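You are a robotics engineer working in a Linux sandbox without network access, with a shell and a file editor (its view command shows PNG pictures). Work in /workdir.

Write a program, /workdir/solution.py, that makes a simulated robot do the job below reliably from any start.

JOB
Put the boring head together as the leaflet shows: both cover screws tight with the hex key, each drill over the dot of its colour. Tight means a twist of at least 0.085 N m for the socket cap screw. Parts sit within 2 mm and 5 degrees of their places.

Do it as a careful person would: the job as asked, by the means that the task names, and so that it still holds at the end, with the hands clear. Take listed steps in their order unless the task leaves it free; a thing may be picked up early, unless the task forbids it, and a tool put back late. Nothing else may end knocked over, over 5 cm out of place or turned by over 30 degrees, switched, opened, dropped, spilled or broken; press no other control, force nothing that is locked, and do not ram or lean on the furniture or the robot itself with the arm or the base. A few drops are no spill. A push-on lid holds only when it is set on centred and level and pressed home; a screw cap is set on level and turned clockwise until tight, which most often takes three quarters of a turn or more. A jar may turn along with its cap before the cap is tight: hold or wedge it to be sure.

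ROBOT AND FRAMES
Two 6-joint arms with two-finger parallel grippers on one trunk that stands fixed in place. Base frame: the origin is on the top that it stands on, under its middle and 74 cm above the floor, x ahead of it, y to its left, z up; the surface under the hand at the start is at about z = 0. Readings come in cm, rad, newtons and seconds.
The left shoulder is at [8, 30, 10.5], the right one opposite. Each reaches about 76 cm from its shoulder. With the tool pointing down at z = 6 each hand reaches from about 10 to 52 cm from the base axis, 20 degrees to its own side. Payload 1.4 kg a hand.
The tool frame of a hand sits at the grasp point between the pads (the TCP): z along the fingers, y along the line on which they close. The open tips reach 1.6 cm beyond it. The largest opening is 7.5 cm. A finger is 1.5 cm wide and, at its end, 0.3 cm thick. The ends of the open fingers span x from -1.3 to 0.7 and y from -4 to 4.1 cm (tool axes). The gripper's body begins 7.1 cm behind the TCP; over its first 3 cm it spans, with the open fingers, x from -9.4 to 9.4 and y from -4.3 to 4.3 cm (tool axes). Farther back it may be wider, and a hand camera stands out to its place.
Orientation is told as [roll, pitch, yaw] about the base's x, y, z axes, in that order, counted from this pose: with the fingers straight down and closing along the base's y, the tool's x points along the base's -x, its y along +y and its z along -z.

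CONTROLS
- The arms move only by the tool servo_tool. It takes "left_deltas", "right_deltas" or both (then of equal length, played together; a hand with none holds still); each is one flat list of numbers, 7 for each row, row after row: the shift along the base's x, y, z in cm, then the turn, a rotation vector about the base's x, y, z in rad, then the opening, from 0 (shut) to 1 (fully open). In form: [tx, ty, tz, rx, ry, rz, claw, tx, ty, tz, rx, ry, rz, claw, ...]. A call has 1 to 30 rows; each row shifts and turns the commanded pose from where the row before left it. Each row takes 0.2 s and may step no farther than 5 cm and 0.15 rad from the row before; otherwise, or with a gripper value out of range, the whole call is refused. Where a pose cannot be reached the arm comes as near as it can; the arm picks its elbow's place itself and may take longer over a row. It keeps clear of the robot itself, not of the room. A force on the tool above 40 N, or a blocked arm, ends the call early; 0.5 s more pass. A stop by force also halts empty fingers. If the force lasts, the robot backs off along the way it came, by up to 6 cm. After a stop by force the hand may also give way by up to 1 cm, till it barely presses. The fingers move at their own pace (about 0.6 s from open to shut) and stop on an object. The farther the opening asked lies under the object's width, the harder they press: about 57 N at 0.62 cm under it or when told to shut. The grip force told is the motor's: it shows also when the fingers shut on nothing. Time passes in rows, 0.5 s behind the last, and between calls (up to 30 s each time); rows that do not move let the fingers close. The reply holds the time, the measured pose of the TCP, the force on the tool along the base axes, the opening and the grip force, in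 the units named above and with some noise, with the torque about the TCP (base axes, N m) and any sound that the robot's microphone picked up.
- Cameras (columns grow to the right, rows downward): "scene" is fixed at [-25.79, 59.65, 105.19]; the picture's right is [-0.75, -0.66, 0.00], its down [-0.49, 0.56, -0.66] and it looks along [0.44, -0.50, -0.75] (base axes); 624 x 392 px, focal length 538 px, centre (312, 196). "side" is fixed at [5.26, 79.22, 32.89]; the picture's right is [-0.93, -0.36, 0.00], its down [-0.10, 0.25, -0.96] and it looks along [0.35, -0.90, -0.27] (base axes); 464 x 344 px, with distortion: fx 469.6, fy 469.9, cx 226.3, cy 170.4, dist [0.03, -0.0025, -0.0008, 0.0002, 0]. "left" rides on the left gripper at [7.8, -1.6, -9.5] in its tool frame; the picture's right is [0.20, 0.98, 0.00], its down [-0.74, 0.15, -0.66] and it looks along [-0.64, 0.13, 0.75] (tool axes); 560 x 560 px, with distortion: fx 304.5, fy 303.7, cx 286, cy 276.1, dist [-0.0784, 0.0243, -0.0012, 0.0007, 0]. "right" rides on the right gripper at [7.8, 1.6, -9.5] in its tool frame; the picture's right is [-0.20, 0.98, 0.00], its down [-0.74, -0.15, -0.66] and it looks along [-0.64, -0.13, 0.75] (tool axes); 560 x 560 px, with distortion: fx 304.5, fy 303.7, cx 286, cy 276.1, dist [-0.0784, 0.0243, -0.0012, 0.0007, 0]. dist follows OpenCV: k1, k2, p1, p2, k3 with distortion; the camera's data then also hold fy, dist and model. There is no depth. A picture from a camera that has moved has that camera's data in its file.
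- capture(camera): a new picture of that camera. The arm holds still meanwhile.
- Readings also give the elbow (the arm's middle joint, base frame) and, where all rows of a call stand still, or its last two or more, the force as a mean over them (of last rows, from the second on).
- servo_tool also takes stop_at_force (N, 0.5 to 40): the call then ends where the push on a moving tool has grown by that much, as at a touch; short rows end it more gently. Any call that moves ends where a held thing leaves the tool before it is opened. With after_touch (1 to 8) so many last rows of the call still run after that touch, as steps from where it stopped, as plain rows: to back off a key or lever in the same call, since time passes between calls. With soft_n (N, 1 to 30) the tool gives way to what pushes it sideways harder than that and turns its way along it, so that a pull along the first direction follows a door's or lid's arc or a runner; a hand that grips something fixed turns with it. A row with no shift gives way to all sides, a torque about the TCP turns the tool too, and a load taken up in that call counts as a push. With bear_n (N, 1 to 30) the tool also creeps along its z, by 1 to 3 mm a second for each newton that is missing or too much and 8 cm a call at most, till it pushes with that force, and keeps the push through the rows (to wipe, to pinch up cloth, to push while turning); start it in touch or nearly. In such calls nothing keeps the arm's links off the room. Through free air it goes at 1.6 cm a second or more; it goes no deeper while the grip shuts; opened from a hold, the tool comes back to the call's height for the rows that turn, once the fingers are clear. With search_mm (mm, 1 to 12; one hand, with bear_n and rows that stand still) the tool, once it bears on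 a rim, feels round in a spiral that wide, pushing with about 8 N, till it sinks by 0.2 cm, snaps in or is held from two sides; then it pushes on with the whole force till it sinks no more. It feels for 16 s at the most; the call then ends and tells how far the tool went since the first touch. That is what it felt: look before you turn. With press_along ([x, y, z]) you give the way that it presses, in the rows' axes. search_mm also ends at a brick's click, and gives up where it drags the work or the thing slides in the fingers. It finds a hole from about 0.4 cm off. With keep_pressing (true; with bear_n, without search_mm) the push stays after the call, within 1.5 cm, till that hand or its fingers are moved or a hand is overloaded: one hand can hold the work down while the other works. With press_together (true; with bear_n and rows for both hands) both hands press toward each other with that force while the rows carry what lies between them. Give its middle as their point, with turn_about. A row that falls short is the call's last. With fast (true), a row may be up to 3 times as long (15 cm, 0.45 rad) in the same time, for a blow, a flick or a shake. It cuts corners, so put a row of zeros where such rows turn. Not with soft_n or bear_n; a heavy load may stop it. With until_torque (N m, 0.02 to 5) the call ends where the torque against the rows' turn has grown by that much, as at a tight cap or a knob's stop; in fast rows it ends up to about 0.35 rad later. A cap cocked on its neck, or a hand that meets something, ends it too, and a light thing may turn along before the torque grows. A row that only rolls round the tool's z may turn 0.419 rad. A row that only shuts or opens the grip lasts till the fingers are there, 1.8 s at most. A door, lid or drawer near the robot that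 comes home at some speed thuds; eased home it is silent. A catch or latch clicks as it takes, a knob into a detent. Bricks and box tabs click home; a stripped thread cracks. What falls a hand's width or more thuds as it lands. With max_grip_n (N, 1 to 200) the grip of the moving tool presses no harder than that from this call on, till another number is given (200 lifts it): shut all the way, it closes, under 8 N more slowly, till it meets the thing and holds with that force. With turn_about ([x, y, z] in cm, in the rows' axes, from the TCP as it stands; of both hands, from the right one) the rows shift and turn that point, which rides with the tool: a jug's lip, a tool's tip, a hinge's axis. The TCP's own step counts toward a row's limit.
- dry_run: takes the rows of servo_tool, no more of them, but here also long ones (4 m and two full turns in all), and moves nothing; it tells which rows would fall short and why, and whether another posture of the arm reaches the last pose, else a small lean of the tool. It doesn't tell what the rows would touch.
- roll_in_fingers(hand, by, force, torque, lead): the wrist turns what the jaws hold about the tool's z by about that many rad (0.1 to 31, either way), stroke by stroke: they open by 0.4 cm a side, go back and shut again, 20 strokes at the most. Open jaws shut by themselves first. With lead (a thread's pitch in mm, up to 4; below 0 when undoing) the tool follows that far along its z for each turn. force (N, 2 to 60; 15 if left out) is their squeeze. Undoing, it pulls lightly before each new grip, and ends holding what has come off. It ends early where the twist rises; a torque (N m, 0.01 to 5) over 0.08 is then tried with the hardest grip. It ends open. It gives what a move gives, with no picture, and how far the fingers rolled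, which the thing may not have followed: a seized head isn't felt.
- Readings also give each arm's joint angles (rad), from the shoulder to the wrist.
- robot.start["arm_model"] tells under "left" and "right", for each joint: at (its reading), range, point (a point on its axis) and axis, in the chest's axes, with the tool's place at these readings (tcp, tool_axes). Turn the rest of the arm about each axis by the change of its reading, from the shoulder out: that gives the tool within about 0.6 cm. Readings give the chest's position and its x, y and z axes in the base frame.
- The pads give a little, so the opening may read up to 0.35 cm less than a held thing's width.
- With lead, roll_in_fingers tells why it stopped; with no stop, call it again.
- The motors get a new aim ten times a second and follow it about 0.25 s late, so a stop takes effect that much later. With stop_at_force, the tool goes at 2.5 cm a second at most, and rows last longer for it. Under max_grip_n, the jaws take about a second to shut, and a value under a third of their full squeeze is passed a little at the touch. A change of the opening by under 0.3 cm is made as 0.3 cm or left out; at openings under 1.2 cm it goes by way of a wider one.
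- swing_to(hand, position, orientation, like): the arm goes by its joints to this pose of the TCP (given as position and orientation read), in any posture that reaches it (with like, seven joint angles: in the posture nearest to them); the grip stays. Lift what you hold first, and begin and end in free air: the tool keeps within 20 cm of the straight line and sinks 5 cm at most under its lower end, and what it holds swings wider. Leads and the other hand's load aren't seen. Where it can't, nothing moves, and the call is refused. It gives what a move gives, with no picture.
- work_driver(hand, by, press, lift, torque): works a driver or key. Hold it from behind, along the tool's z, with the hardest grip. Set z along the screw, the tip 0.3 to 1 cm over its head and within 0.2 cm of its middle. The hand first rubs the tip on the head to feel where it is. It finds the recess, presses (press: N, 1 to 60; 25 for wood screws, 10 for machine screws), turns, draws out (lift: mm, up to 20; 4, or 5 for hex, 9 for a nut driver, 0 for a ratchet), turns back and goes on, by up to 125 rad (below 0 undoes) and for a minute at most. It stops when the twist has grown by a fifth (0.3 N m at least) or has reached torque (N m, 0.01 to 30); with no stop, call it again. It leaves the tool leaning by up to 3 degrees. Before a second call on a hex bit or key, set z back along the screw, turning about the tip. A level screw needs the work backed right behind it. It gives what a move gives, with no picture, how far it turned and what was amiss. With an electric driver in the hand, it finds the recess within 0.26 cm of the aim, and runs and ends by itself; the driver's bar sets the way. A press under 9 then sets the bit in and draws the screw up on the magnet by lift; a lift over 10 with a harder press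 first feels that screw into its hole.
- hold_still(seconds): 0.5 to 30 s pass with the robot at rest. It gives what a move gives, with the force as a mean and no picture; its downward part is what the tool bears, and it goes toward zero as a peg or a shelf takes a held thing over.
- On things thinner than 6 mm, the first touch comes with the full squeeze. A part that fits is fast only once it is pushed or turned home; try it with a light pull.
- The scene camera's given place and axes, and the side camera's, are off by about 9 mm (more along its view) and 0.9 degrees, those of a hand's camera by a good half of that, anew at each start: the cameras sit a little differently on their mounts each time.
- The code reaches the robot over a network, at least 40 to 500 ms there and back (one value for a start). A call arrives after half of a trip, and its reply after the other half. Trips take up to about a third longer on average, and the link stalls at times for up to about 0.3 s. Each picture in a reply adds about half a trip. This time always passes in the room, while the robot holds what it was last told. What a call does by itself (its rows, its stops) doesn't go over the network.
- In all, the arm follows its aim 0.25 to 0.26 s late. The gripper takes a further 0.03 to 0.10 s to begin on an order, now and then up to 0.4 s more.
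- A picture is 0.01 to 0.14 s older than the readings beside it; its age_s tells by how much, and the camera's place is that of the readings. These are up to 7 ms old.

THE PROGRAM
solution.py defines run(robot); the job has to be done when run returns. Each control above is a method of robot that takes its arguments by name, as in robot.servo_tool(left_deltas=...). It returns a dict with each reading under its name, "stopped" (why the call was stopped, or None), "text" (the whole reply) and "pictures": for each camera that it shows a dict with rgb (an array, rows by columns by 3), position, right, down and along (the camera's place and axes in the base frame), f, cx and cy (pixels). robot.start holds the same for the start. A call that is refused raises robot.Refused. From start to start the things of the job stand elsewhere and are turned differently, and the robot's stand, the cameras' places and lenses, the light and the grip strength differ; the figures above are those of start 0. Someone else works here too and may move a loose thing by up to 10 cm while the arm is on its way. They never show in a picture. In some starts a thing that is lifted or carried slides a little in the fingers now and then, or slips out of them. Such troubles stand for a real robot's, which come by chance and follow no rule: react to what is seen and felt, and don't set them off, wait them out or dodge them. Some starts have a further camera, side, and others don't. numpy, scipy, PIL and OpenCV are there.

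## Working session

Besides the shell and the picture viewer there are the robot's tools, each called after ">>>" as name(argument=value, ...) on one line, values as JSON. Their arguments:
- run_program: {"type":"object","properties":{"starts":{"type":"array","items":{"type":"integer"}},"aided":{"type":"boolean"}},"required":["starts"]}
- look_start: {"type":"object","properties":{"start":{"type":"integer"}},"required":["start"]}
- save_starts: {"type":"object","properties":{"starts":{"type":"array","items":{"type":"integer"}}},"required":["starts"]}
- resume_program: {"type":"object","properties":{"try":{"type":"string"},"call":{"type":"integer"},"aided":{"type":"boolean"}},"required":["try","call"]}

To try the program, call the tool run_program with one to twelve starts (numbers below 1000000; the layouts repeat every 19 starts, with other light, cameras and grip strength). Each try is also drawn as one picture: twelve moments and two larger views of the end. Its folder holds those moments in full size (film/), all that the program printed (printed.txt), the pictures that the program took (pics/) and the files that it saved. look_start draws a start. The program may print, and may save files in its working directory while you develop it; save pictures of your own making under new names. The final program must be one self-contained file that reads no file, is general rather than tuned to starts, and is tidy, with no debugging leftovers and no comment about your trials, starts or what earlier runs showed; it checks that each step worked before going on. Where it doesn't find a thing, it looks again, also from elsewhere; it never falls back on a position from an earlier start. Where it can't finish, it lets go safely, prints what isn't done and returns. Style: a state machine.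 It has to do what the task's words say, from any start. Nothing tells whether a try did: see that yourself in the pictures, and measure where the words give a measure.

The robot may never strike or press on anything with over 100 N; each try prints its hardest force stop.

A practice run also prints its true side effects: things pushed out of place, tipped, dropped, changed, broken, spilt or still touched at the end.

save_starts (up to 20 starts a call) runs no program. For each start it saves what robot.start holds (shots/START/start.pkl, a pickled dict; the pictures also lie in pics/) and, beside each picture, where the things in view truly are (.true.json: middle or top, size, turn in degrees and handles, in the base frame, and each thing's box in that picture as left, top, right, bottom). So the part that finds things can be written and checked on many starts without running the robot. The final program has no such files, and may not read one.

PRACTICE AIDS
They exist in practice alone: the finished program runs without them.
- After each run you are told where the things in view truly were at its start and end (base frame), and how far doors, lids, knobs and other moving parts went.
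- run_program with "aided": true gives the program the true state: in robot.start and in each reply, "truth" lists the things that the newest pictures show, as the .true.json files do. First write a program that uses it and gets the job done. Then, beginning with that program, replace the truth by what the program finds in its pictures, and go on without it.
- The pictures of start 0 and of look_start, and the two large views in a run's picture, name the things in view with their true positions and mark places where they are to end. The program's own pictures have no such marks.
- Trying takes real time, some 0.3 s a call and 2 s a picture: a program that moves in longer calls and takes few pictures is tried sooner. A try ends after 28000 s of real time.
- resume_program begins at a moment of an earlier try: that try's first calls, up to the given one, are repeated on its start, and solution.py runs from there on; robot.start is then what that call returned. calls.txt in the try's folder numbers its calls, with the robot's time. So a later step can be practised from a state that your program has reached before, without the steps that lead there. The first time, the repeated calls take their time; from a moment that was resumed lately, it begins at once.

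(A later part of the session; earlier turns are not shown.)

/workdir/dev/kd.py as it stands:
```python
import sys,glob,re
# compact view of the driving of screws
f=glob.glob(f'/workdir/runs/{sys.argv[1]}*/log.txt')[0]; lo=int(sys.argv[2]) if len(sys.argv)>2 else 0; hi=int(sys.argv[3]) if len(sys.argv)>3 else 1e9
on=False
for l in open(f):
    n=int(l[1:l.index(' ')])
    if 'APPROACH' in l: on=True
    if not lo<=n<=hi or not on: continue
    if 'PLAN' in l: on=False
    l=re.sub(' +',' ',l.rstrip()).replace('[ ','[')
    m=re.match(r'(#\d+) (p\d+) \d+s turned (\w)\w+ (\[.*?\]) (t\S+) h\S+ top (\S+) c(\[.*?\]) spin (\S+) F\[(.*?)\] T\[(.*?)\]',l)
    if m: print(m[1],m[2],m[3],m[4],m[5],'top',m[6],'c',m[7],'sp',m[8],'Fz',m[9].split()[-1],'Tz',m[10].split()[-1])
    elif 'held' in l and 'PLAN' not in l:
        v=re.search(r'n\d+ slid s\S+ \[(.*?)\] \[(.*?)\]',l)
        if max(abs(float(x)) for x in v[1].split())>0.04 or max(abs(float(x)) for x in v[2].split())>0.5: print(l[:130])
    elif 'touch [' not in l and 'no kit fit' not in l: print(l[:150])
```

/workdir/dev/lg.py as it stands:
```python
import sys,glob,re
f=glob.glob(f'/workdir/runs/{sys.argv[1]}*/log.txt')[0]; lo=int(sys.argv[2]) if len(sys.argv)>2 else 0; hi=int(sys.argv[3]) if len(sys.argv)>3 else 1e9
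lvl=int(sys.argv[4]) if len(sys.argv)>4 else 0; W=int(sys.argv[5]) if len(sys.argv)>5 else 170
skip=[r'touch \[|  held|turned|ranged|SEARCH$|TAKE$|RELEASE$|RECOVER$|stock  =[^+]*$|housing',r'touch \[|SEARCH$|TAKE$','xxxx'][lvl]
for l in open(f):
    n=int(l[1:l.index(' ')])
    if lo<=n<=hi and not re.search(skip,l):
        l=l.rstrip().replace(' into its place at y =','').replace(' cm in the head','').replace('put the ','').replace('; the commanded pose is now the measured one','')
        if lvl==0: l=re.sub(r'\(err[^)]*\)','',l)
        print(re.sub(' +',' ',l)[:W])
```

>>> run_program(starts=[89,94,97,82,83,84,85,86,87], aided=true)

```text
start 89: the program ran to its end; ended at 1379 s after 1078 calls; force stops 0; side effects: none; picture: runs/033_start89/film.png
truly, at the start (base frame, cm): geared spindle middle [40.9, 40.4, 3.5], turned 28.0 degrees; red dowel drill middle [34.5, -13.0, 4.1], turned -90.0 degrees; geared spindle middle [40.4, 28.8, 3.5], turned -147.0 degrees; black dowel drill middle [34.5, -17.4, 4.1], turned -90.0 degrees; geared spindle middle [34.5, 28.6, 3.7], turned -90.0 degrees; red dowel drill middle [29.5, -21.8, 4.1], turned -90.0 degrees; geared spindle middle [20.2, 37.0, 3.5], turned 117.0 degrees; black dowel drill middle [29.5, -13.0, 4.1], turned -90.0 degrees; geared spindle middle [22.0, 26.6, 3.5], turned -168.0 degrees; red dowel drill middle [34.5, -21.8, 4.1], turned -90.0 degrees; geared spindle middle [37.2, 53.5, 1.3], turned 22.0 degrees; black dowel drill middle [29.5, -17.4, 4.1], turned -90.0 degrees; gear cover plate middle [43.3, 10.0, 2.2], turned -89.0 degrees; brass index pin middle [46.5, -14.4, 3.4], turned 127.0 degrees; socket cap screw middle [19.5, 19.0, 1.3], turned -82.0 degrees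; socket cap screw middle [44.4, -10.5, 1.3], turned -37.0 degrees
truly, at the end (base frame, cm): geared spindle middle [32.6, 14.8, 4.7], turned -93.0 degrees; red dowel drill middle [32.6, 18.0, 8.2], turned -55.0 degrees; geared spindle middle [32.6, 8.4, 4.7], turned 125.0 degrees; black dowel drill middle [32.6, 8.4, 8.2], turned -52.0 degrees; geared spindle middle [32.6, 2.0, 4.7], turned -142.0 degrees; red dowel drill middle [32.6, 11.6, 8.2], turned -49.0 degrees; geared spindle middle [32.6, 11.6, 4.7], turned -52.0 degrees; black dowel drill middle [32.6, 14.8, 8.2], turned -61.0 degrees; geared spindle middle [32.6, 5.2, 4.7], turned -63.0 degrees; red dowel drill middle [32.6, 5.2, 8.2], turned -61.0 degrees; geared spindle middle [32.6, 18.0, 4.7], turned -174.0 degrees; black dowel drill middle [32.6, 2.0, 8.2], turned -73.0 degrees; gear cover plate middle [32.6, 10.0, 4.5], turned -90.0 degrees; brass index pin middle [32.5, -4.4, 4.8], turned -176.0 degrees; socket cap screw middle [32.6, 21.2, 4.5], turned -151.0 degrees; socket cap screw middle [32.6, -1.2, 4.5], turned 13.0 degrees
Setback: the spindle slipped out of the left hand.
Setback: the screw is not as it was.
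Setback: the screw is not as it was.
Setback: the red drill is not as it was.
The boring head is put together.
real 3006s cpu 131s calls 1078 pics 207 mem 345

start 94: the program ran to its end; ended at 1195 s after 894 calls; force stops 0; side effects: none; picture: runs/033_start94/film.png
truly, at the start (base frame, cm): geared spindle middle [43.1, 23.7, 3.5], turned 154.0 degrees; red dowel drill middle [34.5, -18.0, 4.1], turned -90.0 degrees; geared spindle middle [46.0, 33.0, 3.5], turned -29.0 degrees; black dowel drill middle [34.5, -22.4, 4.1], turned -90.0 degrees; geared spindle middle [40.2, 30.3, 3.5], turned 92.0 degrees; red dowel drill middle [29.5, -26.8, 4.1], turned -90.0 degrees; geared spindle middle [29.3, 44.2, 2.6], turned 18.0 degrees; black dowel drill middle [29.5, -18.0, 4.1], turned -90.0 degrees; geared spindle middle [20.1, 31.7, 3.5], turned -56.0 degrees; red dowel drill middle [34.5, -26.8, 4.1], turned -90.0 degrees; geared spindle middle [16.8, 12.2, 3.5], turned -112.0 degrees; black dowel drill middle [29.5, -22.4, 4.1], turned -90.0 degrees; gear cover plate middle [43.3, 5.0, 2.2], turned -89.0 degrees; brass index pin middle [20.1, 18.7, 3.4], turned 7.0 degrees; socket cap screw middle [25.3, 11.1, 1.3], turned -171.0 degrees; socket cap screw middle [21.8, 14.1, 1.3], turned 159.0 degrees
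truly, at the end (base frame, cm): geared spindle middle [32.7, 0.2, 4.7], turned 65.0 degrees; red dowel drill middle [32.8, 13.0, 8.2], turned -68.0 degrees; geared spindle middle [32.8, 9.8, 4.7], turned -124.0 degrees; black dowel drill middle [32.7, 3.4, 8.2], turned -65.0 degrees; geared spindle middle [32.7, 3.4, 4.7], turned -6.0 degrees; red dowel drill middle [32.7, 0.2, 8.2], turned -45.0 degrees; geared spindle middle [32.8, 13.0, 4.7], turned -100.0 degrees; black dowel drill middle [32.8, 9.8, 8.2], turned -56.0 degrees; geared spindle middle [32.7, 6.6, 4.7], turned -111.0 degrees; red dowel drill middle [32.7, 6.6, 8.2], turned -30.0 degrees; geared spindle middle [32.6, -3.0, 4.7], turned -71.0 degrees; black dowel drill middle [32.6, -3.0, 8.2], turned -68.0 degrees; gear cover plate middle [32.7, 5.0, 4.5], turned -90.0 degrees; brass index pin middle [32.6, -9.4, 4.8], turned 38.0 degrees; socket cap screw middle [32.9, 16.2, 4.5], turned -18.0 degrees; socket cap screw middle [32.6, -6.2, 4.5], turned -44.0 degrees
Setback: the spindle is not as it was.
The boring head is put together.
real 2527s cpu 116s calls 894 pics 184 mem 352

start 97: the program ran to its end; ended at 1246 s after 1001 calls; force stops 0; side effects: none; picture: runs/033_start97/film.png
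truly, at the start (base frame, cm): geared spindle middle [45.8, 36.6, 3.5], turned -171.0 degrees; red dowel drill middle [39.5, -18.0, 4.1], turned -90.0 degrees; geared spindle middle [46.4, 20.8, 3.5], turned 102.0 degrees; black dowel drill middle [39.5, -22.4, 4.1], turned -90.0 degrees; geared spindle middle [52.2, 29.6, 3.5], turned 167.0 degrees; red dowel drill middle [34.5, -26.8, 4.1], turned -90.0 degrees; geared spindle middle [38.9, 41.6, 3.5], turned 27.0 degrees; black dowel drill middle [34.5, -18.0, 4.1], turned -90.0 degrees; geared spindle middle [22.1, 2.7, 3.5], turned -29.0 degrees; red dowel drill middle [39.5, -26.8, 4.1], turned -90.0 degrees; geared spindle middle [26.3, 16.2, 3.5], turned -18.0 degrees; black dowel drill middle [34.5, -22.4, 4.1], turned -90.0 degrees; gear cover plate middle [48.3, 5.0, 2.2], turned -89.0 degrees; brass index pin middle [26.4, 20.4, 3.4], turned -5.0 degrees; socket cap screw middle [49.3, -16.3, 1.3], turned -6.0 degrees; yellow t-handle hex key middle [48.0, -22.0, 5.6], turned -90.0 degrees
truly, at the end (base frame, cm): geared spindle middle [37.6, 9.8, 4.7], turned 88.0 degrees; red dowel drill middle [37.6, 13.0, 8.2], turned -57.0 degrees; geared spindle middle [37.6, 3.4, 4.7], turned 19.0 degrees; black dowel drill middle [37.6, 3.4, 8.2], turned -56.0 degrees; geared spindle middle [37.6, 6.6, 4.7], turned 168.0 degrees; red dowel drill middle [37.6, 0.2, 8.2], turned -61.0 degrees; geared spindle middle [37.6, 13.0, 4.7], turned -85.0 degrees; black dowel drill middle [37.6, 9.8, 8.2], turned -55.0 degrees; geared spindle middle [37.6, -3.0, 4.7], turned -48.0 degrees; red dowel drill middle [37.6, 6.6, 8.2], turned -53.0 degrees; geared spindle middle [37.6, 0.2, 4.7], turned -53.0 degrees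; black dowel drill middle [37.6, -3.0, 8.2], turned -70.0 degrees; gear cover plate middle [37.6, 5.1, 4.5], turned -90.0 degrees; brass index pin middle [37.6, -9.4, 4.8], turned -71.0 degrees; socket cap screw middle [37.6, -6.2, 4.5], turned -52.0 degrees
Setback: the screw is not as it was.
The boring head is put together.
real 2765s cpu 123s calls 1001 pics 192 mem 345

start 82: the program ran to its end; ended at 1541 s after 1000 calls; force stops 0; side effects: none; picture: runs/033_start82/film.png
truly, at the start (base frame, cm): geared spindle middle [49.0, 24.7, 3.5], turned -5.0 degrees; red dowel drill middle [39.5, -18.0, 4.1], turned -90.0 degrees; geared spindle middle [46.0, 36.0, 3.5], turned -159.0 degrees; black dowel drill middle [39.5, -22.4, 4.1], turned -90.0 degrees; geared spindle middle [49.1, 30.7, 3.5], turned 161.0 degrees; red dowel drill middle [34.5, -26.8, 4.1], turned -90.0 degrees; geared spindle middle [43.0, 43.4, 3.5], turned 9.0 degrees; black dowel drill middle [34.5, -18.0, 4.1], turned -90.0 degrees; geared spindle middle [31.9, 42.7, 3.5], turned -39.0 degrees; red dowel drill middle [39.5, -26.8, 4.1], turned -90.0 degrees; geared spindle middle [24.3, 18.8, 3.5], turned -117.0 degrees; black dowel drill middle [34.5, -22.4, 4.1], turned -90.0 degrees; gear cover plate middle [48.3, 5.0, 2.2], turned -89.0 degrees; brass index pin middle [29.3, -25.4, 3.4], turned 166.0 degrees; socket cap screw middle [36.3, -15.1, 1.3], turned -163.0 degrees; socket cap screw middle [30.2, -6.6, 1.3], turned -178.0 degrees
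truly, at the end (base frame, cm): geared spindle middle [37.8, 0.3, 4.7], turned -72.0 degrees; red dowel drill middle [37.7, 13.1, 8.2], turned -54.0 degrees; geared spindle middle [37.8, 6.7, 4.7], turned 119.0 degrees; black dowel drill middle [37.8, 3.5, 8.2], turned -61.0 degrees; geared spindle middle [37.8, 3.5, 4.7], turned 82.0 degrees; red dowel drill middle [37.8, 0.3, 8.2], turned -50.0 degrees; geared spindle middle [37.7, 13.1, 4.7], turned -97.0 degrees; black dowel drill middle [37.7, 9.9, 8.2], turned -71.0 degrees; geared spindle middle [37.7, 9.9, 4.7], turned -156.0 degrees; red dowel drill middle [37.8, 6.7, 8.2], turned -56.0 degrees; geared spindle middle [37.9, -2.9, 4.7], turned -159.0 degrees; black dowel drill middle [37.9, -2.9, 8.2], turned -59.0 degrees; gear cover plate middle [37.8, 5.1, 4.5], turned -89.0 degrees; brass index pin middle [38.0, -9.3, 4.8], turned 91.0 degrees; socket cap screw middle [37.9, -6.1, 4.5], turned -20.0 degrees; socket cap screw middle [37.6, 16.3, 4.5], turned 74.0 degrees
Setback: the screw slipped out of the left hand.
Setback: the screw is not as it was.
Setback: there is no way to grip the screw.
Setback: there is no way to grip the screw.
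Setback: there is no room for the fingers at the screw.
Setback: there is no way to grip the screw.
Setback: the fingers closed to 0.00 cm on the screw.
Setback: the screw is not as it was.
Setback: there is no way to grip the screw.
Setback: there is no way to grip the screw.
Setback: the fingers closed to 0.00 cm on the screw.
The boring head is put together.
real 3143s cpu 140s calls 1000 pics 201 mem 537

start 83: the program ran to its end; ended at 1531 s after 929 calls; force stops 0; side effects: none; picture: runs/033_start83/film.png
truly, at the start (base frame, cm): geared spindle middle [45.0, 14.3, 3.5], turned 54.0 degrees; red dowel drill middle [34.5, -28.0, 4.1], turned -90.0 degrees; geared spindle middle [46.0, 23.8, 3.5], turned -110.0 degrees; black dowel drill middle [34.5, -32.4, 4.1], turned -90.0 degrees; geared spindle middle [40.1, 23.1, 3.5], turned 15.0 degrees; red dowel drill middle [29.5, -36.8, 4.1], turned -90.0 degrees; geared spindle middle [17.6, 5.9, 3.5], turned 55.0 degrees; black dowel drill middle [29.5, -28.0, 4.1], turned -90.0 degrees; geared spindle middle [40.6, 32.5, 3.5], turned -174.0 degrees; red dowel drill middle [34.5, -36.8, 4.1], turned -90.0 degrees; geared spindle middle [17.7, -3.4, 3.5], turned -88.0 degrees; black dowel drill middle [29.5, -32.4, 4.1], turned -90.0 degrees; gear cover plate middle [43.3, -5.0, 2.2], turned -89.0 degrees; brass index pin middle [37.8, -34.7, 3.4], turned 130.0 degrees; socket cap screw middle [23.8, -31.9, 1.3], turned -127.0 degrees; socket cap screw middle [42.5, -26.4, 1.3], turned -51.0 degrees
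truly, at the end (base frame, cm): geared spindle middle [32.8, -6.5, 4.7], turned -2.0 degrees; red dowel drill middle [32.7, 3.1, 8.2], turned -53.0 degrees; geared spindle middle [32.8, -0.1, 4.7], turned -171.0 degrees; black dowel drill middle [32.8, -12.9, 8.2], turned -59.0 degrees; geared spindle middle [32.8, -3.3, 4.7], turned -47.0 degrees; red dowel drill middle [32.8, -9.7, 8.2], turned -42.0 degrees; geared spindle middle [32.8, -9.7, 4.7], turned 29.0 degrees; black dowel drill middle [32.8, -6.6, 8.2], turned -51.0 degrees; geared spindle middle [32.7, 3.1, 4.7], turned 88.0 degrees; red dowel drill middle [32.8, -3.3, 8.2], turned -40.0 degrees; geared spindle middle [32.8, -12.9, 4.7], turned -122.0 degrees; black dowel drill middle [32.8, -0.1, 8.2], turned -5.0 degrees; gear cover plate middle [32.8, -4.9, 4.5], turned -90.0 degrees; brass index pin middle [32.9, -19.3, 4.8], turned 150.0 degrees; socket cap screw middle [32.7, 6.3, 4.5], turned -69.0 degrees; socket cap screw middle [32.8, -16.1, 4.5], turned 24.0 degrees
The boring head is put together.
real 3044s cpu 103s calls 929 pics 175 mem 348

start 84: the program ran to its end; ended at 1251 s after 1038 calls; force stops 0; side effects: none; picture: runs/033_start84/film.png
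truly, at the start (base frame, cm): geared spindle middle [39.5, 36.0, 3.7], turned -90.0 degrees; red dowel drill middle [39.5, -18.0, 4.1], turned -90.0 degrees; geared spindle middle [45.2, 31.2, 3.5], turned -63.0 degrees; black dowel drill middle [39.5, -22.4, 4.1], turned -90.0 degrees; geared spindle middle [46.4, 36.9, 3.5], turned 20.0 degrees; red dowel drill middle [34.5, -26.8, 4.1], turned -90.0 degrees; geared spindle middle [28.0, 29.5, 3.5], turned -150.0 degrees; black dowel drill middle [34.5, -18.0, 4.1], turned -90.0 degrees; geared spindle middle [29.1, 20.4, 3.5], turned -54.0 degrees; red dowel drill middle [39.5, -26.8, 4.1], turned -90.0 degrees; geared spindle middle [40.2, 42.6, 3.5], turned 171.0 degrees; black dowel drill middle [34.5, -22.4, 4.1], turned -90.0 degrees; gear cover plate middle [48.3, 5.0, 2.2], turned -89.0 degrees; brass index pin middle [29.4, 15.1, 3.4], turned -174.0 degrees; socket cap screw middle [23.5, 23.5, 1.3], turned -171.0 degrees; socket cap screw middle [30.0, 8.8, 1.3], turned -148.0 degrees
truly, at the end (base frame, cm): geared spindle middle [37.6, 6.6, 4.7], turned 162.0 degrees; red dowel drill middle [37.6, 13.0, 8.2], turned -49.0 degrees; geared spindle middle [37.6, 3.4, 4.7], turned -140.0 degrees; black dowel drill middle [37.6, 3.4, 8.2], turned -64.0 degrees; geared spindle middle [37.6, 9.8, 4.7], turned -79.0 degrees; red dowel drill middle [37.6, 0.2, 8.2], turned -49.0 degrees; geared spindle middle [37.6, 0.2, 4.7], turned 100.0 degrees; black dowel drill middle [37.6, 9.8, 8.2], turned -64.0 degrees; geared spindle middle [37.6, -3.0, 4.7], turned -79.0 degrees; red dowel drill middle [37.6, 6.6, 8.2], turned -53.0 degrees; geared spindle middle [37.6, 13.0, 4.7], turned 56.0 degrees;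 black dowel drill middle [37.6, -3.0, 8.2], turned -58.0 degrees; gear cover plate middle [37.6, 5.0, 4.5], turned -90.0 degrees; brass index pin middle [37.6, -9.4, 4.8], turned 161.0 degrees; socket cap screw middle [37.6, -6.2, 4.5], turned -60.0 degrees; socket cap screw middle [37.6, 16.2, 4.5], turned -158.0 degrees
The boring head is put together.
real 2762s cpu 117s calls 1038 pics 189 mem 340

start 85: the program ran to its end; ended at 1489 s after 1168 calls; force stops 0; side effects: none; picture: runs/033_start85/film.png
truly, at the start (base frame, cm): geared spindle middle [44.8, 42.7, 3.5], turned -25.0 degrees; red dowel drill middle [39.5, -13.0, 4.1], turned -90.0 degrees; geared spindle middle [46.9, 34.4, 3.5], turned 137.0 degrees; black dowel drill middle [39.5, -17.4, 4.1], turned -90.0 degrees; geared spindle middle [49.7, 26.7, 3.5], turned 127.0 degrees; red dowel drill middle [34.5, -21.8, 4.1], turned -90.0 degrees; geared spindle middle [32.9, 41.0, 3.7], turned -90.0 degrees; black dowel drill middle [34.5, -13.0, 4.1], turned -90.0 degrees; geared spindle middle [23.8, 34.9, 3.5], turned 134.0 degrees; red dowel drill middle [39.5, -21.8, 4.1], turned -90.0 degrees; geared spindle middle [23.8, 17.8, 3.5], turned 103.0 degrees; black dowel drill middle [34.5, -17.4, 4.1], turned -90.0 degrees; gear cover plate middle [48.3, 10.0, 2.2], turned -89.0 degrees; brass index pin middle [23.9, -20.4, 3.4], turned -129.0 degrees; socket cap screw middle [28.0, 24.4, 1.3], turned -74.0 degrees; socket cap screw middle [30.5, 8.4, 1.3], turned 32.0 degrees
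truly, at the end (base frame, cm): geared spindle middle [37.6, 18.0, 4.7], turned 172.0 degrees; red dowel drill middle [37.6, 18.0, 8.2], turned -56.0 degrees; geared spindle middle [37.6, 8.4, 4.7], turned 36.0 degrees; black dowel drill middle [37.6, 8.4, 8.2], turned -68.0 degrees; geared spindle middle [37.6, 5.2, 4.7], turned 54.0 degrees; red dowel drill middle [37.6, 5.2, 8.2], turned -56.0 degrees; geared spindle middle [37.6, 14.8, 4.7], turned 161.0 degrees; black dowel drill middle [37.6, 14.8, 8.2], turned -61.0 degrees; geared spindle middle [37.6, 11.6, 4.7], turned 67.0 degrees; red dowel drill middle [37.6, 11.6, 8.2], turned -59.0 degrees; geared spindle middle [37.6, 2.0, 4.7], turned 57.0 degrees; black dowel drill middle [37.6, 2.0, 8.2], turned -63.0 degrees; gear cover plate middle [37.6, 10.0, 4.5], turned -90.0 degrees; brass index pin middle [37.6, -4.4, 4.8], turned -59.0 degrees; socket cap screw middle [37.6, 21.2, 4.5], turned -134.0 degrees; socket cap screw middle [37.6, -1.2, 4.5], turned 7.0 degrees
Setback: the spindle is not as it was.
Setback: the screw is not as it was.
The boring head is put together.
real 3364s cpu 161s calls 1168 pics 234 mem 526

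start 86: the program ran to its end; ended at 1468 s after 949 calls; force stops 0; side effects: none; picture: runs/033_start86/film.png
truly, at the start (base frame, cm): geared spindle middle [40.2, 32.4, 3.5], turned -174.0 degrees; red dowel drill middle [34.5, -13.0, 4.1], turned -90.0 degrees; geared spindle middle [46.7, 36.3, 3.5], turned -34.0 degrees; black dowel drill middle [34.5, -17.4, 4.1], turned -90.0 degrees; geared spindle middle [39.9, 41.2, 3.5], turned 179.0 degrees; red dowel drill middle [29.5, -21.8, 4.1], turned -90.0 degrees; geared spindle middle [21.3, 19.5, 3.5], turned 72.0 degrees; black dowel drill middle [29.5, -13.0, 4.1], turned -90.0 degrees; geared spindle middle [18.2, 5.0, 3.5], turned 99.0 degrees; red dowel drill middle [34.5, -21.8, 4.1], turned -90.0 degrees; geared spindle middle [34.9, 47.2, 3.5], turned -117.0 degrees; black dowel drill middle [29.5, -17.4, 4.1], turned -90.0 degrees; gear cover plate middle [43.3, 10.0, 2.2], turned -89.0 degrees; brass index pin middle [19.1, 30.4, 3.4], turned -75.0 degrees; socket cap screw middle [25.8, 43.8, 1.3], turned 114.0 degrees; socket cap screw middle [25.9, -2.7, 1.3], turned -131.0 degrees
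truly, at the end (base frame, cm): geared spindle middle [32.7, 8.5, 4.7], turned 88.0 degrees; red dowel drill middle [32.7, 18.1, 8.2], turned -70.0 degrees; geared spindle middle [32.7, 18.1, 4.7], turned -111.0 degrees; black dowel drill middle [32.7, 8.5, 8.2], turned -49.0 degrees; geared spindle middle [32.7, 11.7, 4.7], turned 71.0 degrees; red dowel drill middle [32.7, 5.3, 8.2], turned -45.0 degrees; geared spindle middle [32.7, 5.3, 4.7], turned -28.0 degrees; black dowel drill middle [32.7, 14.9, 8.2], turned -51.0 degrees; geared spindle middle [32.7, 2.1, 4.7], turned 112.0 degrees; red dowel drill middle [32.7, 11.7, 8.2], turned -43.0 degrees; geared spindle middle [32.7, 14.9, 4.7], turned 114.0 degrees; black dowel drill middle [32.7, 2.1, 8.2], turned -65.0 degrees; gear cover plate middle [32.7, 10.1, 4.5], turned -90.0 degrees; brass index pin middle [32.7, -4.3, 4.8], turned -163.0 degrees; socket cap screw middle [32.7, -1.1, 4.5], turned 31.0 degrees
Setback: the spindle is not as it was.
The boring head is put together.
real 3044s cpu 143s calls 949 pics 191 mem 356

start 87: the program ran to its end; ended at 1417 s after 1115 calls; force stops 0; side effects: none; picture: runs/033_start87/film.png
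truly, at the start (base frame, cm): geared spindle middle [39.5, 36.0, 3.7], turned -90.0 degrees; red dowel drill middle [39.5, -18.0, 4.1], turned -90.0 degrees; geared spindle middle [48.4, 27.1, 3.5], turned -85.0 degrees; black dowel drill middle [39.5, -22.4, 4.1], turned -90.0 degrees; geared spindle middle [46.7, 32.5, 3.5], turned -165.0 degrees; red dowel drill middle [34.5, -26.8, 4.1], turned -90.0 degrees; geared spindle middle [23.9, 15.1, 3.5], turned 118.0 degrees; black dowel drill middle [34.5, -18.0, 4.1], turned -90.0 degrees; geared spindle middle [22.1, 22.0, 3.5], turned -178.0 degrees; red dowel drill middle [39.5, -26.8, 4.1], turned -90.0 degrees; geared spindle middle [30.1, 13.9, 3.5], turned 97.0 degrees; black dowel drill middle [34.5, -22.4, 4.1], turned -90.0 degrees; gear cover plate middle [48.3, 5.0, 2.2], turned -89.0 degrees; brass index pin middle [26.1, 24.2, 3.4], turned 95.0 degrees; socket cap screw middle [23.2, 31.3, 1.3], turned 155.0 degrees; yellow t-handle hex key middle [48.0, -22.0, 5.6], turned -90.0 degrees
truly, at the end (base frame, cm): geared spindle middle [37.9, 12.9, 4.7], turned 167.0 degrees; red dowel drill middle [38.0, 12.9, 8.2], turned -70.0 degrees; geared spindle middle [37.8, 3.3, 4.7], turned -162.0 degrees; black dowel drill middle [37.8, 3.3, 8.2], turned -58.0 degrees; geared spindle middle [37.9, 9.7, 4.7], turned 114.0 degrees; red dowel drill middle [37.8, 0.1, 8.2], turned -61.0 degrees; geared spindle middle [37.8, 0.1, 4.7], turned 96.0 degrees; black dowel drill middle [37.9, 9.7, 8.2], turned -53.0 degrees; geared spindle middle [37.8, 6.5, 4.7], turned -177.0 degrees; red dowel drill middle [37.8, 6.5, 8.2], turned -55.0 degrees; geared spindle middle [37.7, -3.1, 4.7], turned 86.0 degrees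; black dowel drill middle [37.7, -3.1, 8.2], turned -57.0 degrees; gear cover plate middle [37.8, 4.9, 4.5], turned -91.0 degrees; brass index pin middle [37.6, -9.5, 4.8], turned 89.0 degrees; socket cap screw middle [38.0, 16.1, 4.5], turned -62.0 degrees; socket cap screw middle [37.7, -6.3, 4.5], turned -35.0 degrees
Setback: the screw is not as it was.
Setback: the screw does not go in.
The boring head is put together.
real 3200s cpu 147s calls 1115 pics 205 mem 355
```

```bash
cd /workdir/dev; for r in 89 94 97 82 83 84 85 86 87; do echo "== $r $(grep -c 'turned' ../runs/033_start$r/log.txt) $(grep -E 'APPROACH|PULL_TIGHT' ../runs/033_start$r/log.txt | awk '{printf "%s:%s ",$3,substr($4,1,1)}')"; grep -E '!!' ../runs/033_start$r/log.txt | grep -v "twist\|torque" | cut -c1-200 | head -4; done; python kd.py 033_start89 | cut -c1-200 | head -70
```

```text
== 89 70 515s:A 758s:P 810s:A 1055s:P 
#209 p46 238s   !! servo_tool stopped in row 3 (left hand): the held thing left the tool; the commanded pose is now the measured one []
== 94 56 403s:A 610s:P 668s:A 882s:P 
== 97 63 447s:A 647s:P 695s:A 929s:P 
== 82 58 642s:A 878s:P 942s:A 1175s:P 
#287 p69 424s   !! servo_tool stopped in row 8 (left hand): the held thing left the tool; the commanded pose is now the measured one []
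== 83 78 519s:A 795s:P 804s:A 1195s:P 
== 84 71 345s:A 678s:P 728s:A 950s:P 
== 85 80 444s:A 763s:P 815s:A 1062s:P 
== 86 60 550s:A 781s:P 839s:A 1092s:P 
== 87 65 568s:A 796s:P 848s:A 1117s:P 
#444 p102 515s APPROACH
#447 p103 519s held True firm s0.73 n147 slid s0.74 [0.03 0.01 -0. ] [0.2 0.1 0.6] [0.12 -11.35 8.25] t0.2 h164 (no truth)
#455 p104 526s ranged [0. -0.08 0.11] [0.2 0. -0.4] s0.78 (no truth)
#462 p105 F [0.03 -11.24 5.60] t0.6 top 5.82 c [0. -11.2] sp 2.92 Fz 14.5 Tz 0.06
#463 p105 F [-0.00 -11.27 5.54] t0.3 top 5.82 c [0. -11.21] sp 1.18 Fz 13.2 Tz 0.06
#471 p106 F [0.01 -11.18 5.59] t0.8 top 5.82 c [0. -11.21] sp 2.92 Fz 12.1 Tz 0.04
#472 p106 F [-0.05 -11.22 5.54] t0.5 top 5.82 c [-0. -11.2] sp 1.18 Fz 7.3 Tz -0.01
#480 p107 F [-0.00 -11.17 5.60] t0.3 top 5.82 c [-0. -11.2] sp 2.92 Fz 6.8 Tz 0.07
#481 p107 F [-0.01 -11.25 5.52] t0.5 top 5.82 c [-0.02 -11.24] sp 1.18 Fz 6.4 Tz 0.05
#489 p108 F [-0.03 -11.19 5.57] t0.6 top 5.80 c [-0.02 -11.24] sp 2.92 Fz 12.1 Tz 0.04
#490 p108 F [0.00 -11.27 5.50] t0.6 top 5.80 c [-0. -11.25] sp 1.18 Fz 9.1 Tz 0.03
#497 p109 F [0.01 -11.21 5.50] t0.6 top 5.76 c [-0. -11.25] sp 2.92 Fz 9.6 Tz 0.04
#498 p109 F [0.02 -11.25 5.43] t0.6 top 5.76 c [-0. -11.24] sp 1.18 Fz 10.7 Tz 0.05
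#506 p110 F [-0.05 -11.14 5.46] t0.4 top 5.72 c [-0. -11.24] sp 2.92 Fz 10.3 Tz 0.08
#507 p110 F [-0.03 -11.26 5.40] t0.6 top 5.72 c [-0. -11.23] sp 1.18 Fz 10.3 Tz 0.04
#515 p111 F [0.02 -11.26 5.45] t0.3 top 5.69 c [-0. -11.23] sp 2.92 Fz 7.3 Tz 0.03
#516 p111 F [0.04 -11.30 5.38] t0.4 top 5.69 c [0. -11.24] sp 1.18 Fz 6.6 Tz 0.
#524 p112 F [0.00 -11.23 5.37] t0.7 top 5.66 c [0. -11.24] sp 2.92 Fz 9.6 Tz 0.1
#525 p112 F [0.03 -11.26 5.36] t0.6 top 5.66 c [0.01 -11.24] sp 1.18 Fz 7. Tz 0.06
#533 p113 F [-0.01 -11.21 5.39] t0.4 top 5.63 c [0.01 -11.24] sp 2.92 Fz 12.1 Tz 0.07
#534 p113 F [0.01 -11.25 5.31] t0.6 top 5.63 c [0. -11.24] sp 1.18 Fz 8.5 Tz 0.06
#542 p114 F [-0.06 -11.17 5.32] t0.7 top 5.59 c [0. -11.24] sp 2.92 Fz 14.2 Tz 0.08
#543 p114 F [0.01 -11.24 5.30] t0.8 top 5.59 c [-0. -11.23] sp 1.18 Fz 7.1 Tz 0.02
#551 p115 F [-0.02 -11.19 5.31] t0.5 top 5.57 c [-0. -11.23] sp 2.92 Fz 12.2 Tz 0.02
#552 p115 F [0.03 -11.26 5.27] t0.6 top 5.57 c [0. -11.24] sp 1.18 Fz 5.4 Tz 0.01
#558 p116 F [-0.04 -11.18 5.30] t0.5 top 5.52 c [0. -11.24] sp 2.92 Fz 11.4 Tz -0.05
#559 p116 F [0.04 -11.25 5.25] t0.8 top 5.52 c [0. -11.24] sp 1.18 Fz 9.9 Tz 0.02
#565 p117 F [0.04 -11.27 5.25] t0.1 top 5.50 c [0. -11.24] sp 2.92 Fz 8.1 Tz 0.04
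#566 p117 F [-0.06 -11.17 5.21] t0.2 top 5.50 c [0. -11.24] sp 1.18 Fz 4.2 Tz 0.09
#574 p118 F [0.06 -11.26 5.23] t0.5 top 5.47 c [0. -11.24] sp 2.92 Fz 5.4 Tz 0.06
#575 p118 F [0.07 -11.26 5.18] t0.3 top 5.47 c [0. -11.24] sp 1.18 Fz 4.7 Tz -0.01
#583 p119 F [-0.01 -11.24 5.18] t0.5 top 5.42 c [0. -11.24] sp 2.92 Fz 9.8 Tz 0.06
#584 p119 F [0.05 -11.26 5.15] t0.5 top 5.42 c [0. -11.24] sp 1.18 Fz 11.3 Tz 0.05
#592 p120 F [-0.03 -11.24 5.14] t0.5 top 5.41 c [0. -11.24] sp 2.92 Fz 10.3 Tz 0.1
#593 p120 F [0.01 -11.20 5.12] t0.4 top 5.41 c [0. -11.24] sp 1.18 Fz 4.9 Tz 0.04
#601 p121 F [-0.03 -11.20 5.10] t0.6 top 5.38 c [0. -11.24] sp 2.92 Fz 11.5 Tz 0.05
#602 p121 758s !! servo_tool stopped in row 10 (right hand): the torque grew by the amount asked; the commanded pose is now the measured one []
#602 p121 T [0.06 -11.27 5.21] t0.9 top 5.38 c [0. -11.25] sp 1.76 Fz 2.9 Tz -0.03
#602 p121 758s PULL_TIGHT
#604 p121 F [0.09 -11.27 5.03] t0.3 top 5.34 c [0. -11.25] sp 1.68 Fz 11.7 Tz 0.2
#605 p121 F [0.07 -11.21 5.06] t0.4 top 5.34 c [0. -11.25] sp 1.60 Fz 9.8 Tz 0.32
#606 p121 F [0.09 -11.24 5.07] t0.6 top 5.34 c [0. -11.25] sp 1.52 Fz 13.6 Tz 0.35
#607 p121 F [0.14 -11.28 5.12] t0.4 top 5.34 c [0. -11.25] sp 1.62 Fz 1.1 Tz -0.07
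#610 p122 764s PLAN tighten the screw at y = 11.2 cm in the head | held key r g8.2 lean-12 c0.1 @[-10.00 1.00 1.20] t0.0 h0 > l g8.2 lean-11 c0.1 @[0.
#645 p129 810s APPROACH
#655 p131 824s ranged [-0. -0. 0.02] [0.1 -0. 0.2] s0.75 (no truth)
#662 p132 F [-0.11 11.27 5.85] t0.9 top 5.82 c [0. 11.2] sp 2.53 Fz 21.4 Tz 0.1
#671 p133 F [0.04 11.16 5.55] t0.7 top 5.82 c [0. 11.2] sp 2.18 Fz 15.3 Tz 0.09
#672 p133 F [-0.02 11.20 5.53] t0.2 top 5.82 c [0.01 11.2 ] sp -0.26 Fz 15.6 Tz 0.08
#680 p134 F [-0.01 11.19 5.84] t1.0 top 5.82 c [0.01 11.2 ] sp 2.53 Fz 21.2 Tz 0.05
#689 p135 F [0.05 11.18 5.52] t0.4 top 5.82 c [0.01 11.2 ] sp 2.18 Fz 11.7 Tz 0.05
#690 p135 F [-0.02 11.16 5.50] t0.6 top 5.82 c [0.02 11.2 ] sp -0.26 Fz 13.9 Tz 0.05
#698 p136 F [0.07 11.22 5.48] t0.5 top 5.77 c [0.02 11.2 ] sp 2.53 Fz 14.3 Tz 0.11
#699 p136 F [0.03 11.22 5.47] t0.4 top 5.77 c [0.03 11.2 ] sp -0.26 Fz 13.6 Tz 0.07
#707 p137 F [-0.05 11.27 5.71] t0.5 top 5.74 c [0.03 11.2 ] sp 2.53 Fz 20.6 Tz 0.06
#716 p138 F [0.06 11.19 5.39] t0.4 top 5.74 c [0.03 11.2 ] sp 2.18 Fz 15.6 Tz 0.07
#717 p138 F [0.01 11.21 5.40] t0.3 top 5.74 c [0.03 11.2 ] sp -0.26 Fz 14.1 Tz 0.06
#725 p139 F [-0.04 11.11 5.66] t0.7 top 5.68 c [0.03 11.2 ] sp 2.53 Fz 21.9 Tz 0.11
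#734 p140 F [0.07 11.19 5.36] t0.3 top 5.66 c [0.03 11.2 ] sp 2.18 Fz 13.7 Tz 0.11
#735 p140 F [0.03 11.19 5.35] t0.6 top 5.66 c [0.04 11.2 ] sp -0.26 Fz 13.3 Tz 0.1
#743 p141 F [0.05 11.21 5.30] t0.4 top 5.63 c [0.04 11.2 ] sp 2.53 Fz 17.7 Tz 0.05
#744 p141 F [0.03 11.17 5.31] t0.2 top 5.63 c [0.04 11.21] sp -0.26 Fz 10.4 Tz 0.02
#752 p142 F [-0.01 11.15 5.39] t0.7 top 5.58 c [0.04 11.21] sp 2.53 Fz 21.1 Tz 0.07
#753 p142 F [0.02 11.16 5.20] t0.6 top 5.58 c [0.03 11.2 ] sp -0.26 Fz 17. Tz 0.05
#760 p143 F [0.08 11.29 5.20] t0.5 top 5.53 c [0.03 11.2 ] sp 2.53 Fz 16.9 Tz 0.01
#761 p143 F [0.02 11.20 5.23] t0.6 top 5.53 c [0.03 11.21] sp -0.26 Fz 13.2 Tz 0.08
#768 p144 F [0.13 11.26 5.17] t0.8 top 5.50 c [0.03 11.21] sp 2.53 Fz 18.3 Tz 0.11
#769 p144 F [0.05 11.20 5.15] t0.8 top 5.50 c [0.04 11.22] sp -0.26 Fz 14. Tz 0.07
#776 p145 F [0.07 11.23 5.11] t0.5 top 5.46 c [0.04 11.22] sp 2.53 Fz 19.7 Tz 0.04
#777 p145 F [0.05 11.18 5.14] t0.5 top 5.46 c [0.04 11.21] sp -0.26 Fz 13.8 Tz 0.06
```

View /workdir/runs/033_start87/film.png

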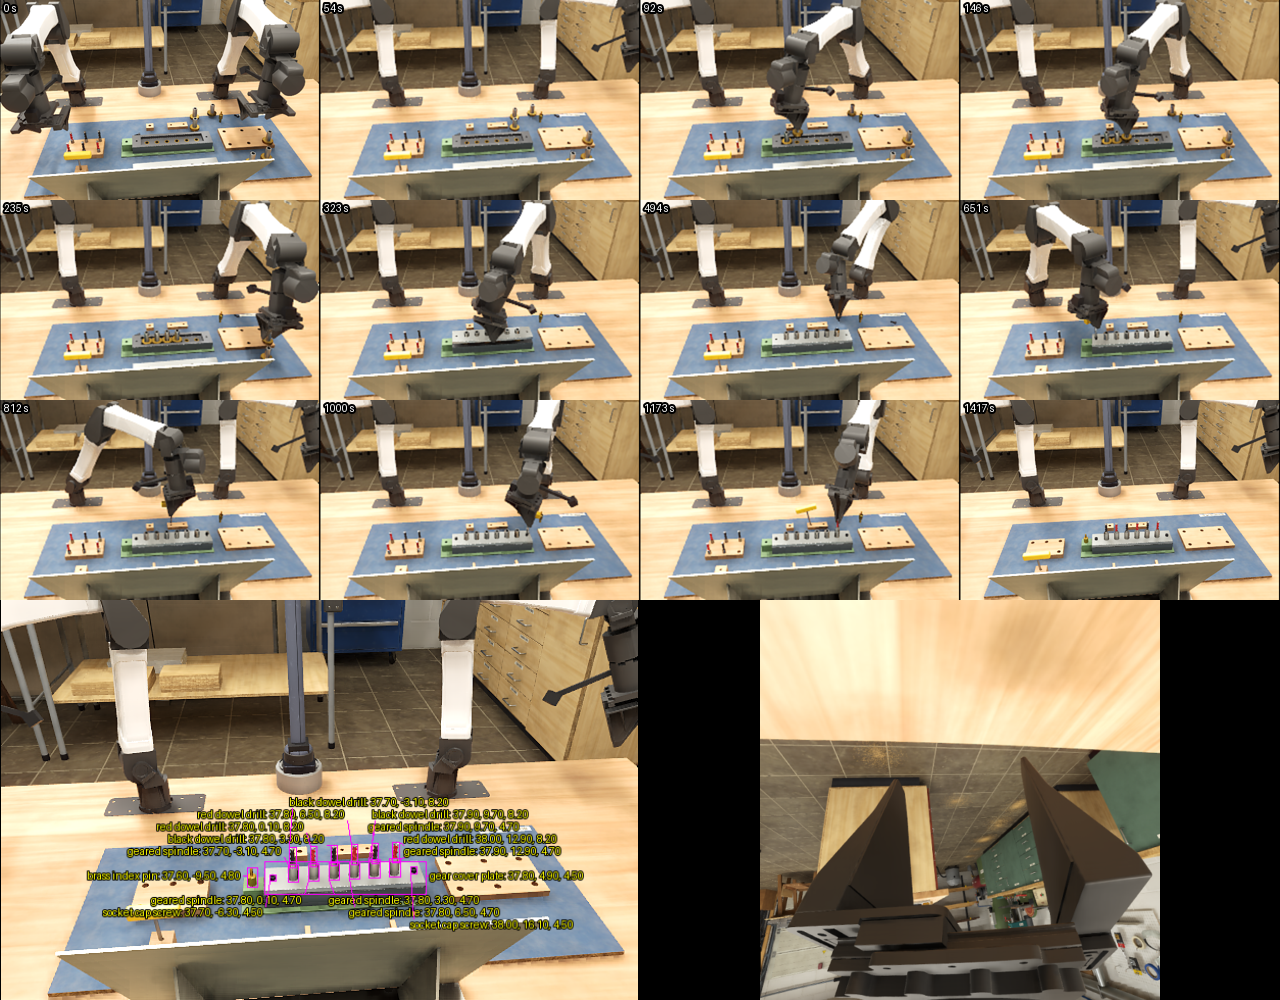

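```bash
cd /workdir/dev; for r in 89 94 97 82 83 84 85 86 87; do echo -n "$r: "; python kd.py 033_start$r | awk '/PULL_TIGHT/{p=1; printf " | "; next} /PLAN|APPROACH/{p=0} p&&/Tz/{printf "%s ",$NF}'; echo; done; python lg.py 033_start82 270 500 1 210 | head -90
```

```text
89:  | 0.2 0.32 0.35 -0.07  | 0.19 0.35 0.38 -0.06 
94:  | 0.34 0.38 -0.09  | 0.28 0.34 0.43 -0.12 
97:  | 0.29 0.31 0.39 0.46 -0.05  | 0.31 0.23 0.4 0.38 -0.09 
82:  | 0.24 0.28 0.27 0.32 0.36 -0.03  | 0.31 0.35 0.37 -0.05 
83:  | 0.27 0.35 0.42 -0.04  | 0.1 0.35 0.4 -0.08 
84:  | 0.23 0.33 0.32 -0.07  | 0.35 0.35 -0.07 
85:  | 0.25 0.31 0.37 0.42 -0.05  | 0.32 0.37 -0.12 
86:  | 0.29 0.33 0.39 -0.04  | 0.15 0.22 0.33 0.34 -0.07 
87:  | 0.3 0.28 0.36 0.39 -0.04  | 0.26 0.33 0.37 -0.04 
#273 p65 393s RELEASE
#276 p66 395s stock =screw[ 0. -11.2 5. ]t0*(err [-0.39 -0.11 0.03] true t0)
#276 p66 395s PLAN screw 11.2 | screw[ -7.3 -11.7 1.3]t80 l g1.7 lean-90 c1.6 @[-12.97 12.57 1.16] t80.2 h-90 > l g1.7 lean-60 c2.6 @[0.00 11.20 4.00] t0.0 h0
#280 p67 413s housing [0.19 0.06] 1.00 cover [0.2 0.1]
#286 p69 420s held True firm s0.72 n54 slid s0.75 [-0.03 -0.01 -0.01] [-0. 0.2 -0.2] [-7.88 -10.86 4.43] t80.9 h-54 (err [-0. -0.04 -0.02] true t80)
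#287 p69 424s !! servo_tool stopped in row 8 (left hand): the held thing left the tool []
#287 p69 424s TROUBLE bring the screw slipped out of the left hand
#287 p69 424s RECOVER
#290 p70 427s stock +screw[-11. 8.2 1.8]t40(err [-0.03 0.76 -0.1 ] true t133)
#290 p70 427s PLAN screw 11.2 | screw[-11. 8.2 1.8]t40 l g1.7 lean23 c0.5 @[-0.00 11.26 4.00] t0.0 h0
#296 p72 434s stock +screw[-11.1 7.3 1.9]t139(err [-0.07 -0.06 0.01] true t133) -screw[-11.1 8.4 1.8]t40
#296 p72 434s TROUBLE take the screw is not as it was
#296 p72 434s RECOVER
#299 p73 438s push screw[-11. 7.3 1.8]t138 left [-12.60 6.64 3.03] t154.2 h-45 [3.89 3.89 0. ] -4.739900186214966
#299 p73 438s NUDGE
#312 p75 454s stock +screw[-10.9 7.3 1.8]t138(err [ 0.05 -0.08 -0.09] true t133)
#312 p75 454s push screw[-10.9 7.3 1.8]t138 left [-12.55 6.70 3.04] t154.2 h-45 [3.89 3.89 0. ] -4.296429513967663
#312 p75 454s NUDGE
#324 p77 469s stock +screw[-10.9 7.4 1.9]t139(err [ 0.05 -0.05 -0.03] true t133)
#324 p77 469s PLAN screw 11.2 | screw[-10.9 7.4 1.9]t139 l g1.7 lean98 c3.7 @[-12.28 12.29 1.16] t80.2 h-135 > l g1.7 lean-60 c2.9 @[-0.00 11.26 4.00] t0.0 h0
#331 p79 482s TROUBLE take there is no room for the fingers at the screw
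#331 p79 482s RECOVER
#334 p80 486s push screw[-11. 7.1 1.8]t132 left [-12.59 6.50 2.99] t154.2 h-45 [3.89 3.89 0. ] -3.495932528534204
#334 p80 486s NUDGE
#351 p83 509s stock +screw[-11.1 7.7 1.8]t40(err [-0.08 0.29 -0.1 ] true t134)
#351 p83 509s PLAN screw 11.2 | screw[-11.1 7.7 1.8]t40 l g1.7 lean30 c0.7 @[-0.00 11.26 4.00] t0.0 h0
#361 p85 523s TROUBLE take the fingers closed to 0.00 cm on the screw
#361 p85 523s RECOVER
#364 p86 526s stock +screw[-11.3 8.1 1.8]t40(err [-0.27 0.69 -0.1 ] true t134)
#364 p86 526s PLAN screw 11.2 | screw[-11.3 8.1 1.8]t40 l g1.7 lean0 c1.4 @[-0.00 11.26 4.00] t0.0 h0
#367 p87 530s stock +screw[-10.2 7.5 1.3]t80(err [ 0.76 0.1 -0.57] true t134) -screw[-11.3 8.1 1.8]t40
#367 p87 530s TROUBLE take the screw is not as it was
#367 p87 530s RECOVER
#369 p88 533s push screw[-10.2 7.5 1.3]t80 left [-12.47 7.28 3.09] t154.2 h-45 [3.7 1.53 0. ] -3.5261310805061297
#369 p88 533s NUDGE
#380 p90 548s stock +screw[-10.8 7.3 1.7]t138(err [ 0.09 -0.13 -0.17] true t134)
#380 p90 548s push screw[-10.8 7.3 1.7]t138 left [-12.41 6.66 2.96] t154.2 h-45 [3.89 3.89 0. ] -3.19306592734831
#380 p90 548s NUDGE
#392 p92 564s stock +screw[-11.3 8.3 1.8]t40(err [-0.42 0.89 -0.1 ] true t134)
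#392 p92 564s PLAN screw 11.2 | screw[-11.3 8.3 1.8]t40 l g1.7 lean38 c1.6 @[-0.00 11.26 4.00] t0.0 h0
#403 p94 579s TROUBLE take the fingers closed to 0.00 cm on the screw
#403 p94 579s RECOVER
#409 p96 586s stock +screw[-10.8 7.9 1.3]t80(err [ 0.02 0.06 -0.07] true t88)
#409 p96 586s PLAN screw 11.2 | screw[-10.8 7.9 1.3]t80 l g1.7 lean38 c4.4 @[-0.00 11.26 4.00] t0.0 h0
#419 p99 604s held True firm s0.83 n15 slid s0.83 [-0.01 -0.01 -0. ] [-0. 0.1 -0. ] [-10.71 7.13 4.63] t80.3 h95 (err [ 0. 0.3 -0. ] true t86)
#421 p100 611s held True firm s0.80 n16 slid s0.74 [-0.02 -0.01 -0.01] [-0. -0. -0.] [-0.10 11.15 7.75] t0.7 h170 (err [-0.01 -0.04 0.23] true t7)
#423 p101 613s held True firm s0.80 n16 slid s0.81 [-0.01 -0.01 -0.01] [-0. -0.1 -0. ] [-0.05 11.26 5.44] t0.2 h9 (err [-0.04 -0.04 0.22] true t6)
#427 p101 619s RELEASE
#430 p102 621s stock =screw[ 0. 11.3 5.1]t0*(err [-0.05 0.08 0.11] true t0)
#430 p102 621s PLAN tighten the screw at y = -11.2 | key[ 10.4 -27. 5.6]t1 r g8.2 lean-11 c0.6 @[0.39 -11.13 4.00] t0.0 h0
#442 p105 642s held True firm s0.78 n168 slid s0.79 [0.07 0.02 0.06] [ 0. -0.4 0.2] [10.63 -26.87 6.91] t1.5 h-110 (no truth)
#442 p105 642s APPROACH
#445 p106 647s held True firm s0.81 n154 slid s0.80 [ 0. -0. 0.01] [ 0. -0. 0.] [0.52 -11.08 8.02] t1.2 h-136 (no truth)
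#452 p107 655s look right no kit fit s0.68 n440
#452 p107 655s held True firm s0.74 n165 slid s0.74 [-0. 0.01 0.01] [ 0. 0.1 -0. ] [1.34 -10.67 4.81] t0.2 h109 (no truth)
#452 p107 655s ranged [ 0.01 -0.03 -0. ] [-0.1 -0.1 0.1] s0.74 (no truth)
#454 p108 657s held True firm s0.78 n141 slid s0.78 [-0.01 -0. 0. ] [ 0.1 -0.1 -0. ] [1.44 -10.48 6.96] t0.6 h-140 (no truth)
#459 p108 664s turned False [0.43 -11.22 5.80] t0.7 h-158 top 5.80 c[ 0.39 -11.13] spin 3.45 F[-1.6 -1.3 13. ] T[0.05 0.04 0.04] w1.32
#462 p109 667s held True firm s0.76 n162 slid s0.74 [ 0. -0. 0.01] [-0.1 0.3 0.1] [0.62 -11.30 6.59] t0.7 h140 (no truth)
#466 p109 673s turned False [0.34 -11.07 5.55] t0.5 h-125 top 5.82 c[ 0.39 -11.13] spin 3.10 F[ 3.5 1. 10.6] T[0.04 0.07 0.1 ] w1.32
#467 p109 678s turned False [0.50 -11.14 5.53] t0.6 h-173 top 5.82 c[ 0.37 -11.13] spin 0.65 F[2. 2.5 9.9] T[-0.14 -0.09 0.07] w1.32
#470 p110 684s held True firm s0.75 n161 slid s0.74 [-0. -0. 0.01] [-0.1 0.1 0.1] [0.56 -11.37 6.45] t0.5 h130 (no truth)
#475 p110 692s turned False [0.26 -11.07 5.46] t0.6 h-127 top 5.82 c[ 0.37 -11.13] spin 3.45 F[3.4 1.1 9.8] T[0.02 0.06 0.07] w1.32
#476 p110 697s turned False [0.43 -11.07 5.44] t0.8 h153 top 5.82 c[ 0.34 -11.13] spin 0.65 F[-5.2 -4.2 3.4] T[-0.01 -0.07 0.03] w1.32
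#479 p111 703s held True firm s0.73 n159 slid s0.73 [ 0. -0. 0.01] [ 0. 0.1 -0. ] [0.58 -11.12 6.57] t0.6 h-166 (no truth)
#484 p111 711s turned False [0.36 -11.03 5.43] t0.3 h-143 top 5.77 c[ 0.34 -11.13] spin 3.45 F[4. 1.1 9.7] T[0.09 0.05 0.05] w1.32
#485 p111 716s turned False [0.39 -11.03 5.37] t0.7 h169 top 5.77 c[ 0.36 -11.12] spin 0.65 F[-4.2 -4. 4.2] T[-0.1 -0.11 0.06] w1.32
#488 p112 722s held True firm s0.74 n161 slid s0.74 [-0. -0. 0.01] [ 0. 0. -0.] [0.60 -11.19 6.44] t0.6 h162 (no truth)
#493 p112 730s turned False [0.32 -11.04 5.38] t0.5 h-151 top 5.69 c[ 0.36 -11.12] spin 3.45 F[ 3.6 2.7 10.4] T[0.03 0.12 0.06] w1.32
#494 p112 735s turned False [0.43 -11.07 5.34] t0.6 h142 top 5.69 c[ 0.36 -11.12] spin 0.65 F[2.9 2.2 9.6] T[-0.24 -0.06 0.06] w1.32
#497 p113 741s held True firm s0.73 n161 slid s0.72 [ 0. -0. 0.01] [ 0. 0.1 -0. ] [0.56 -11.22 6.40] t0.5 h154 (no truth)
```

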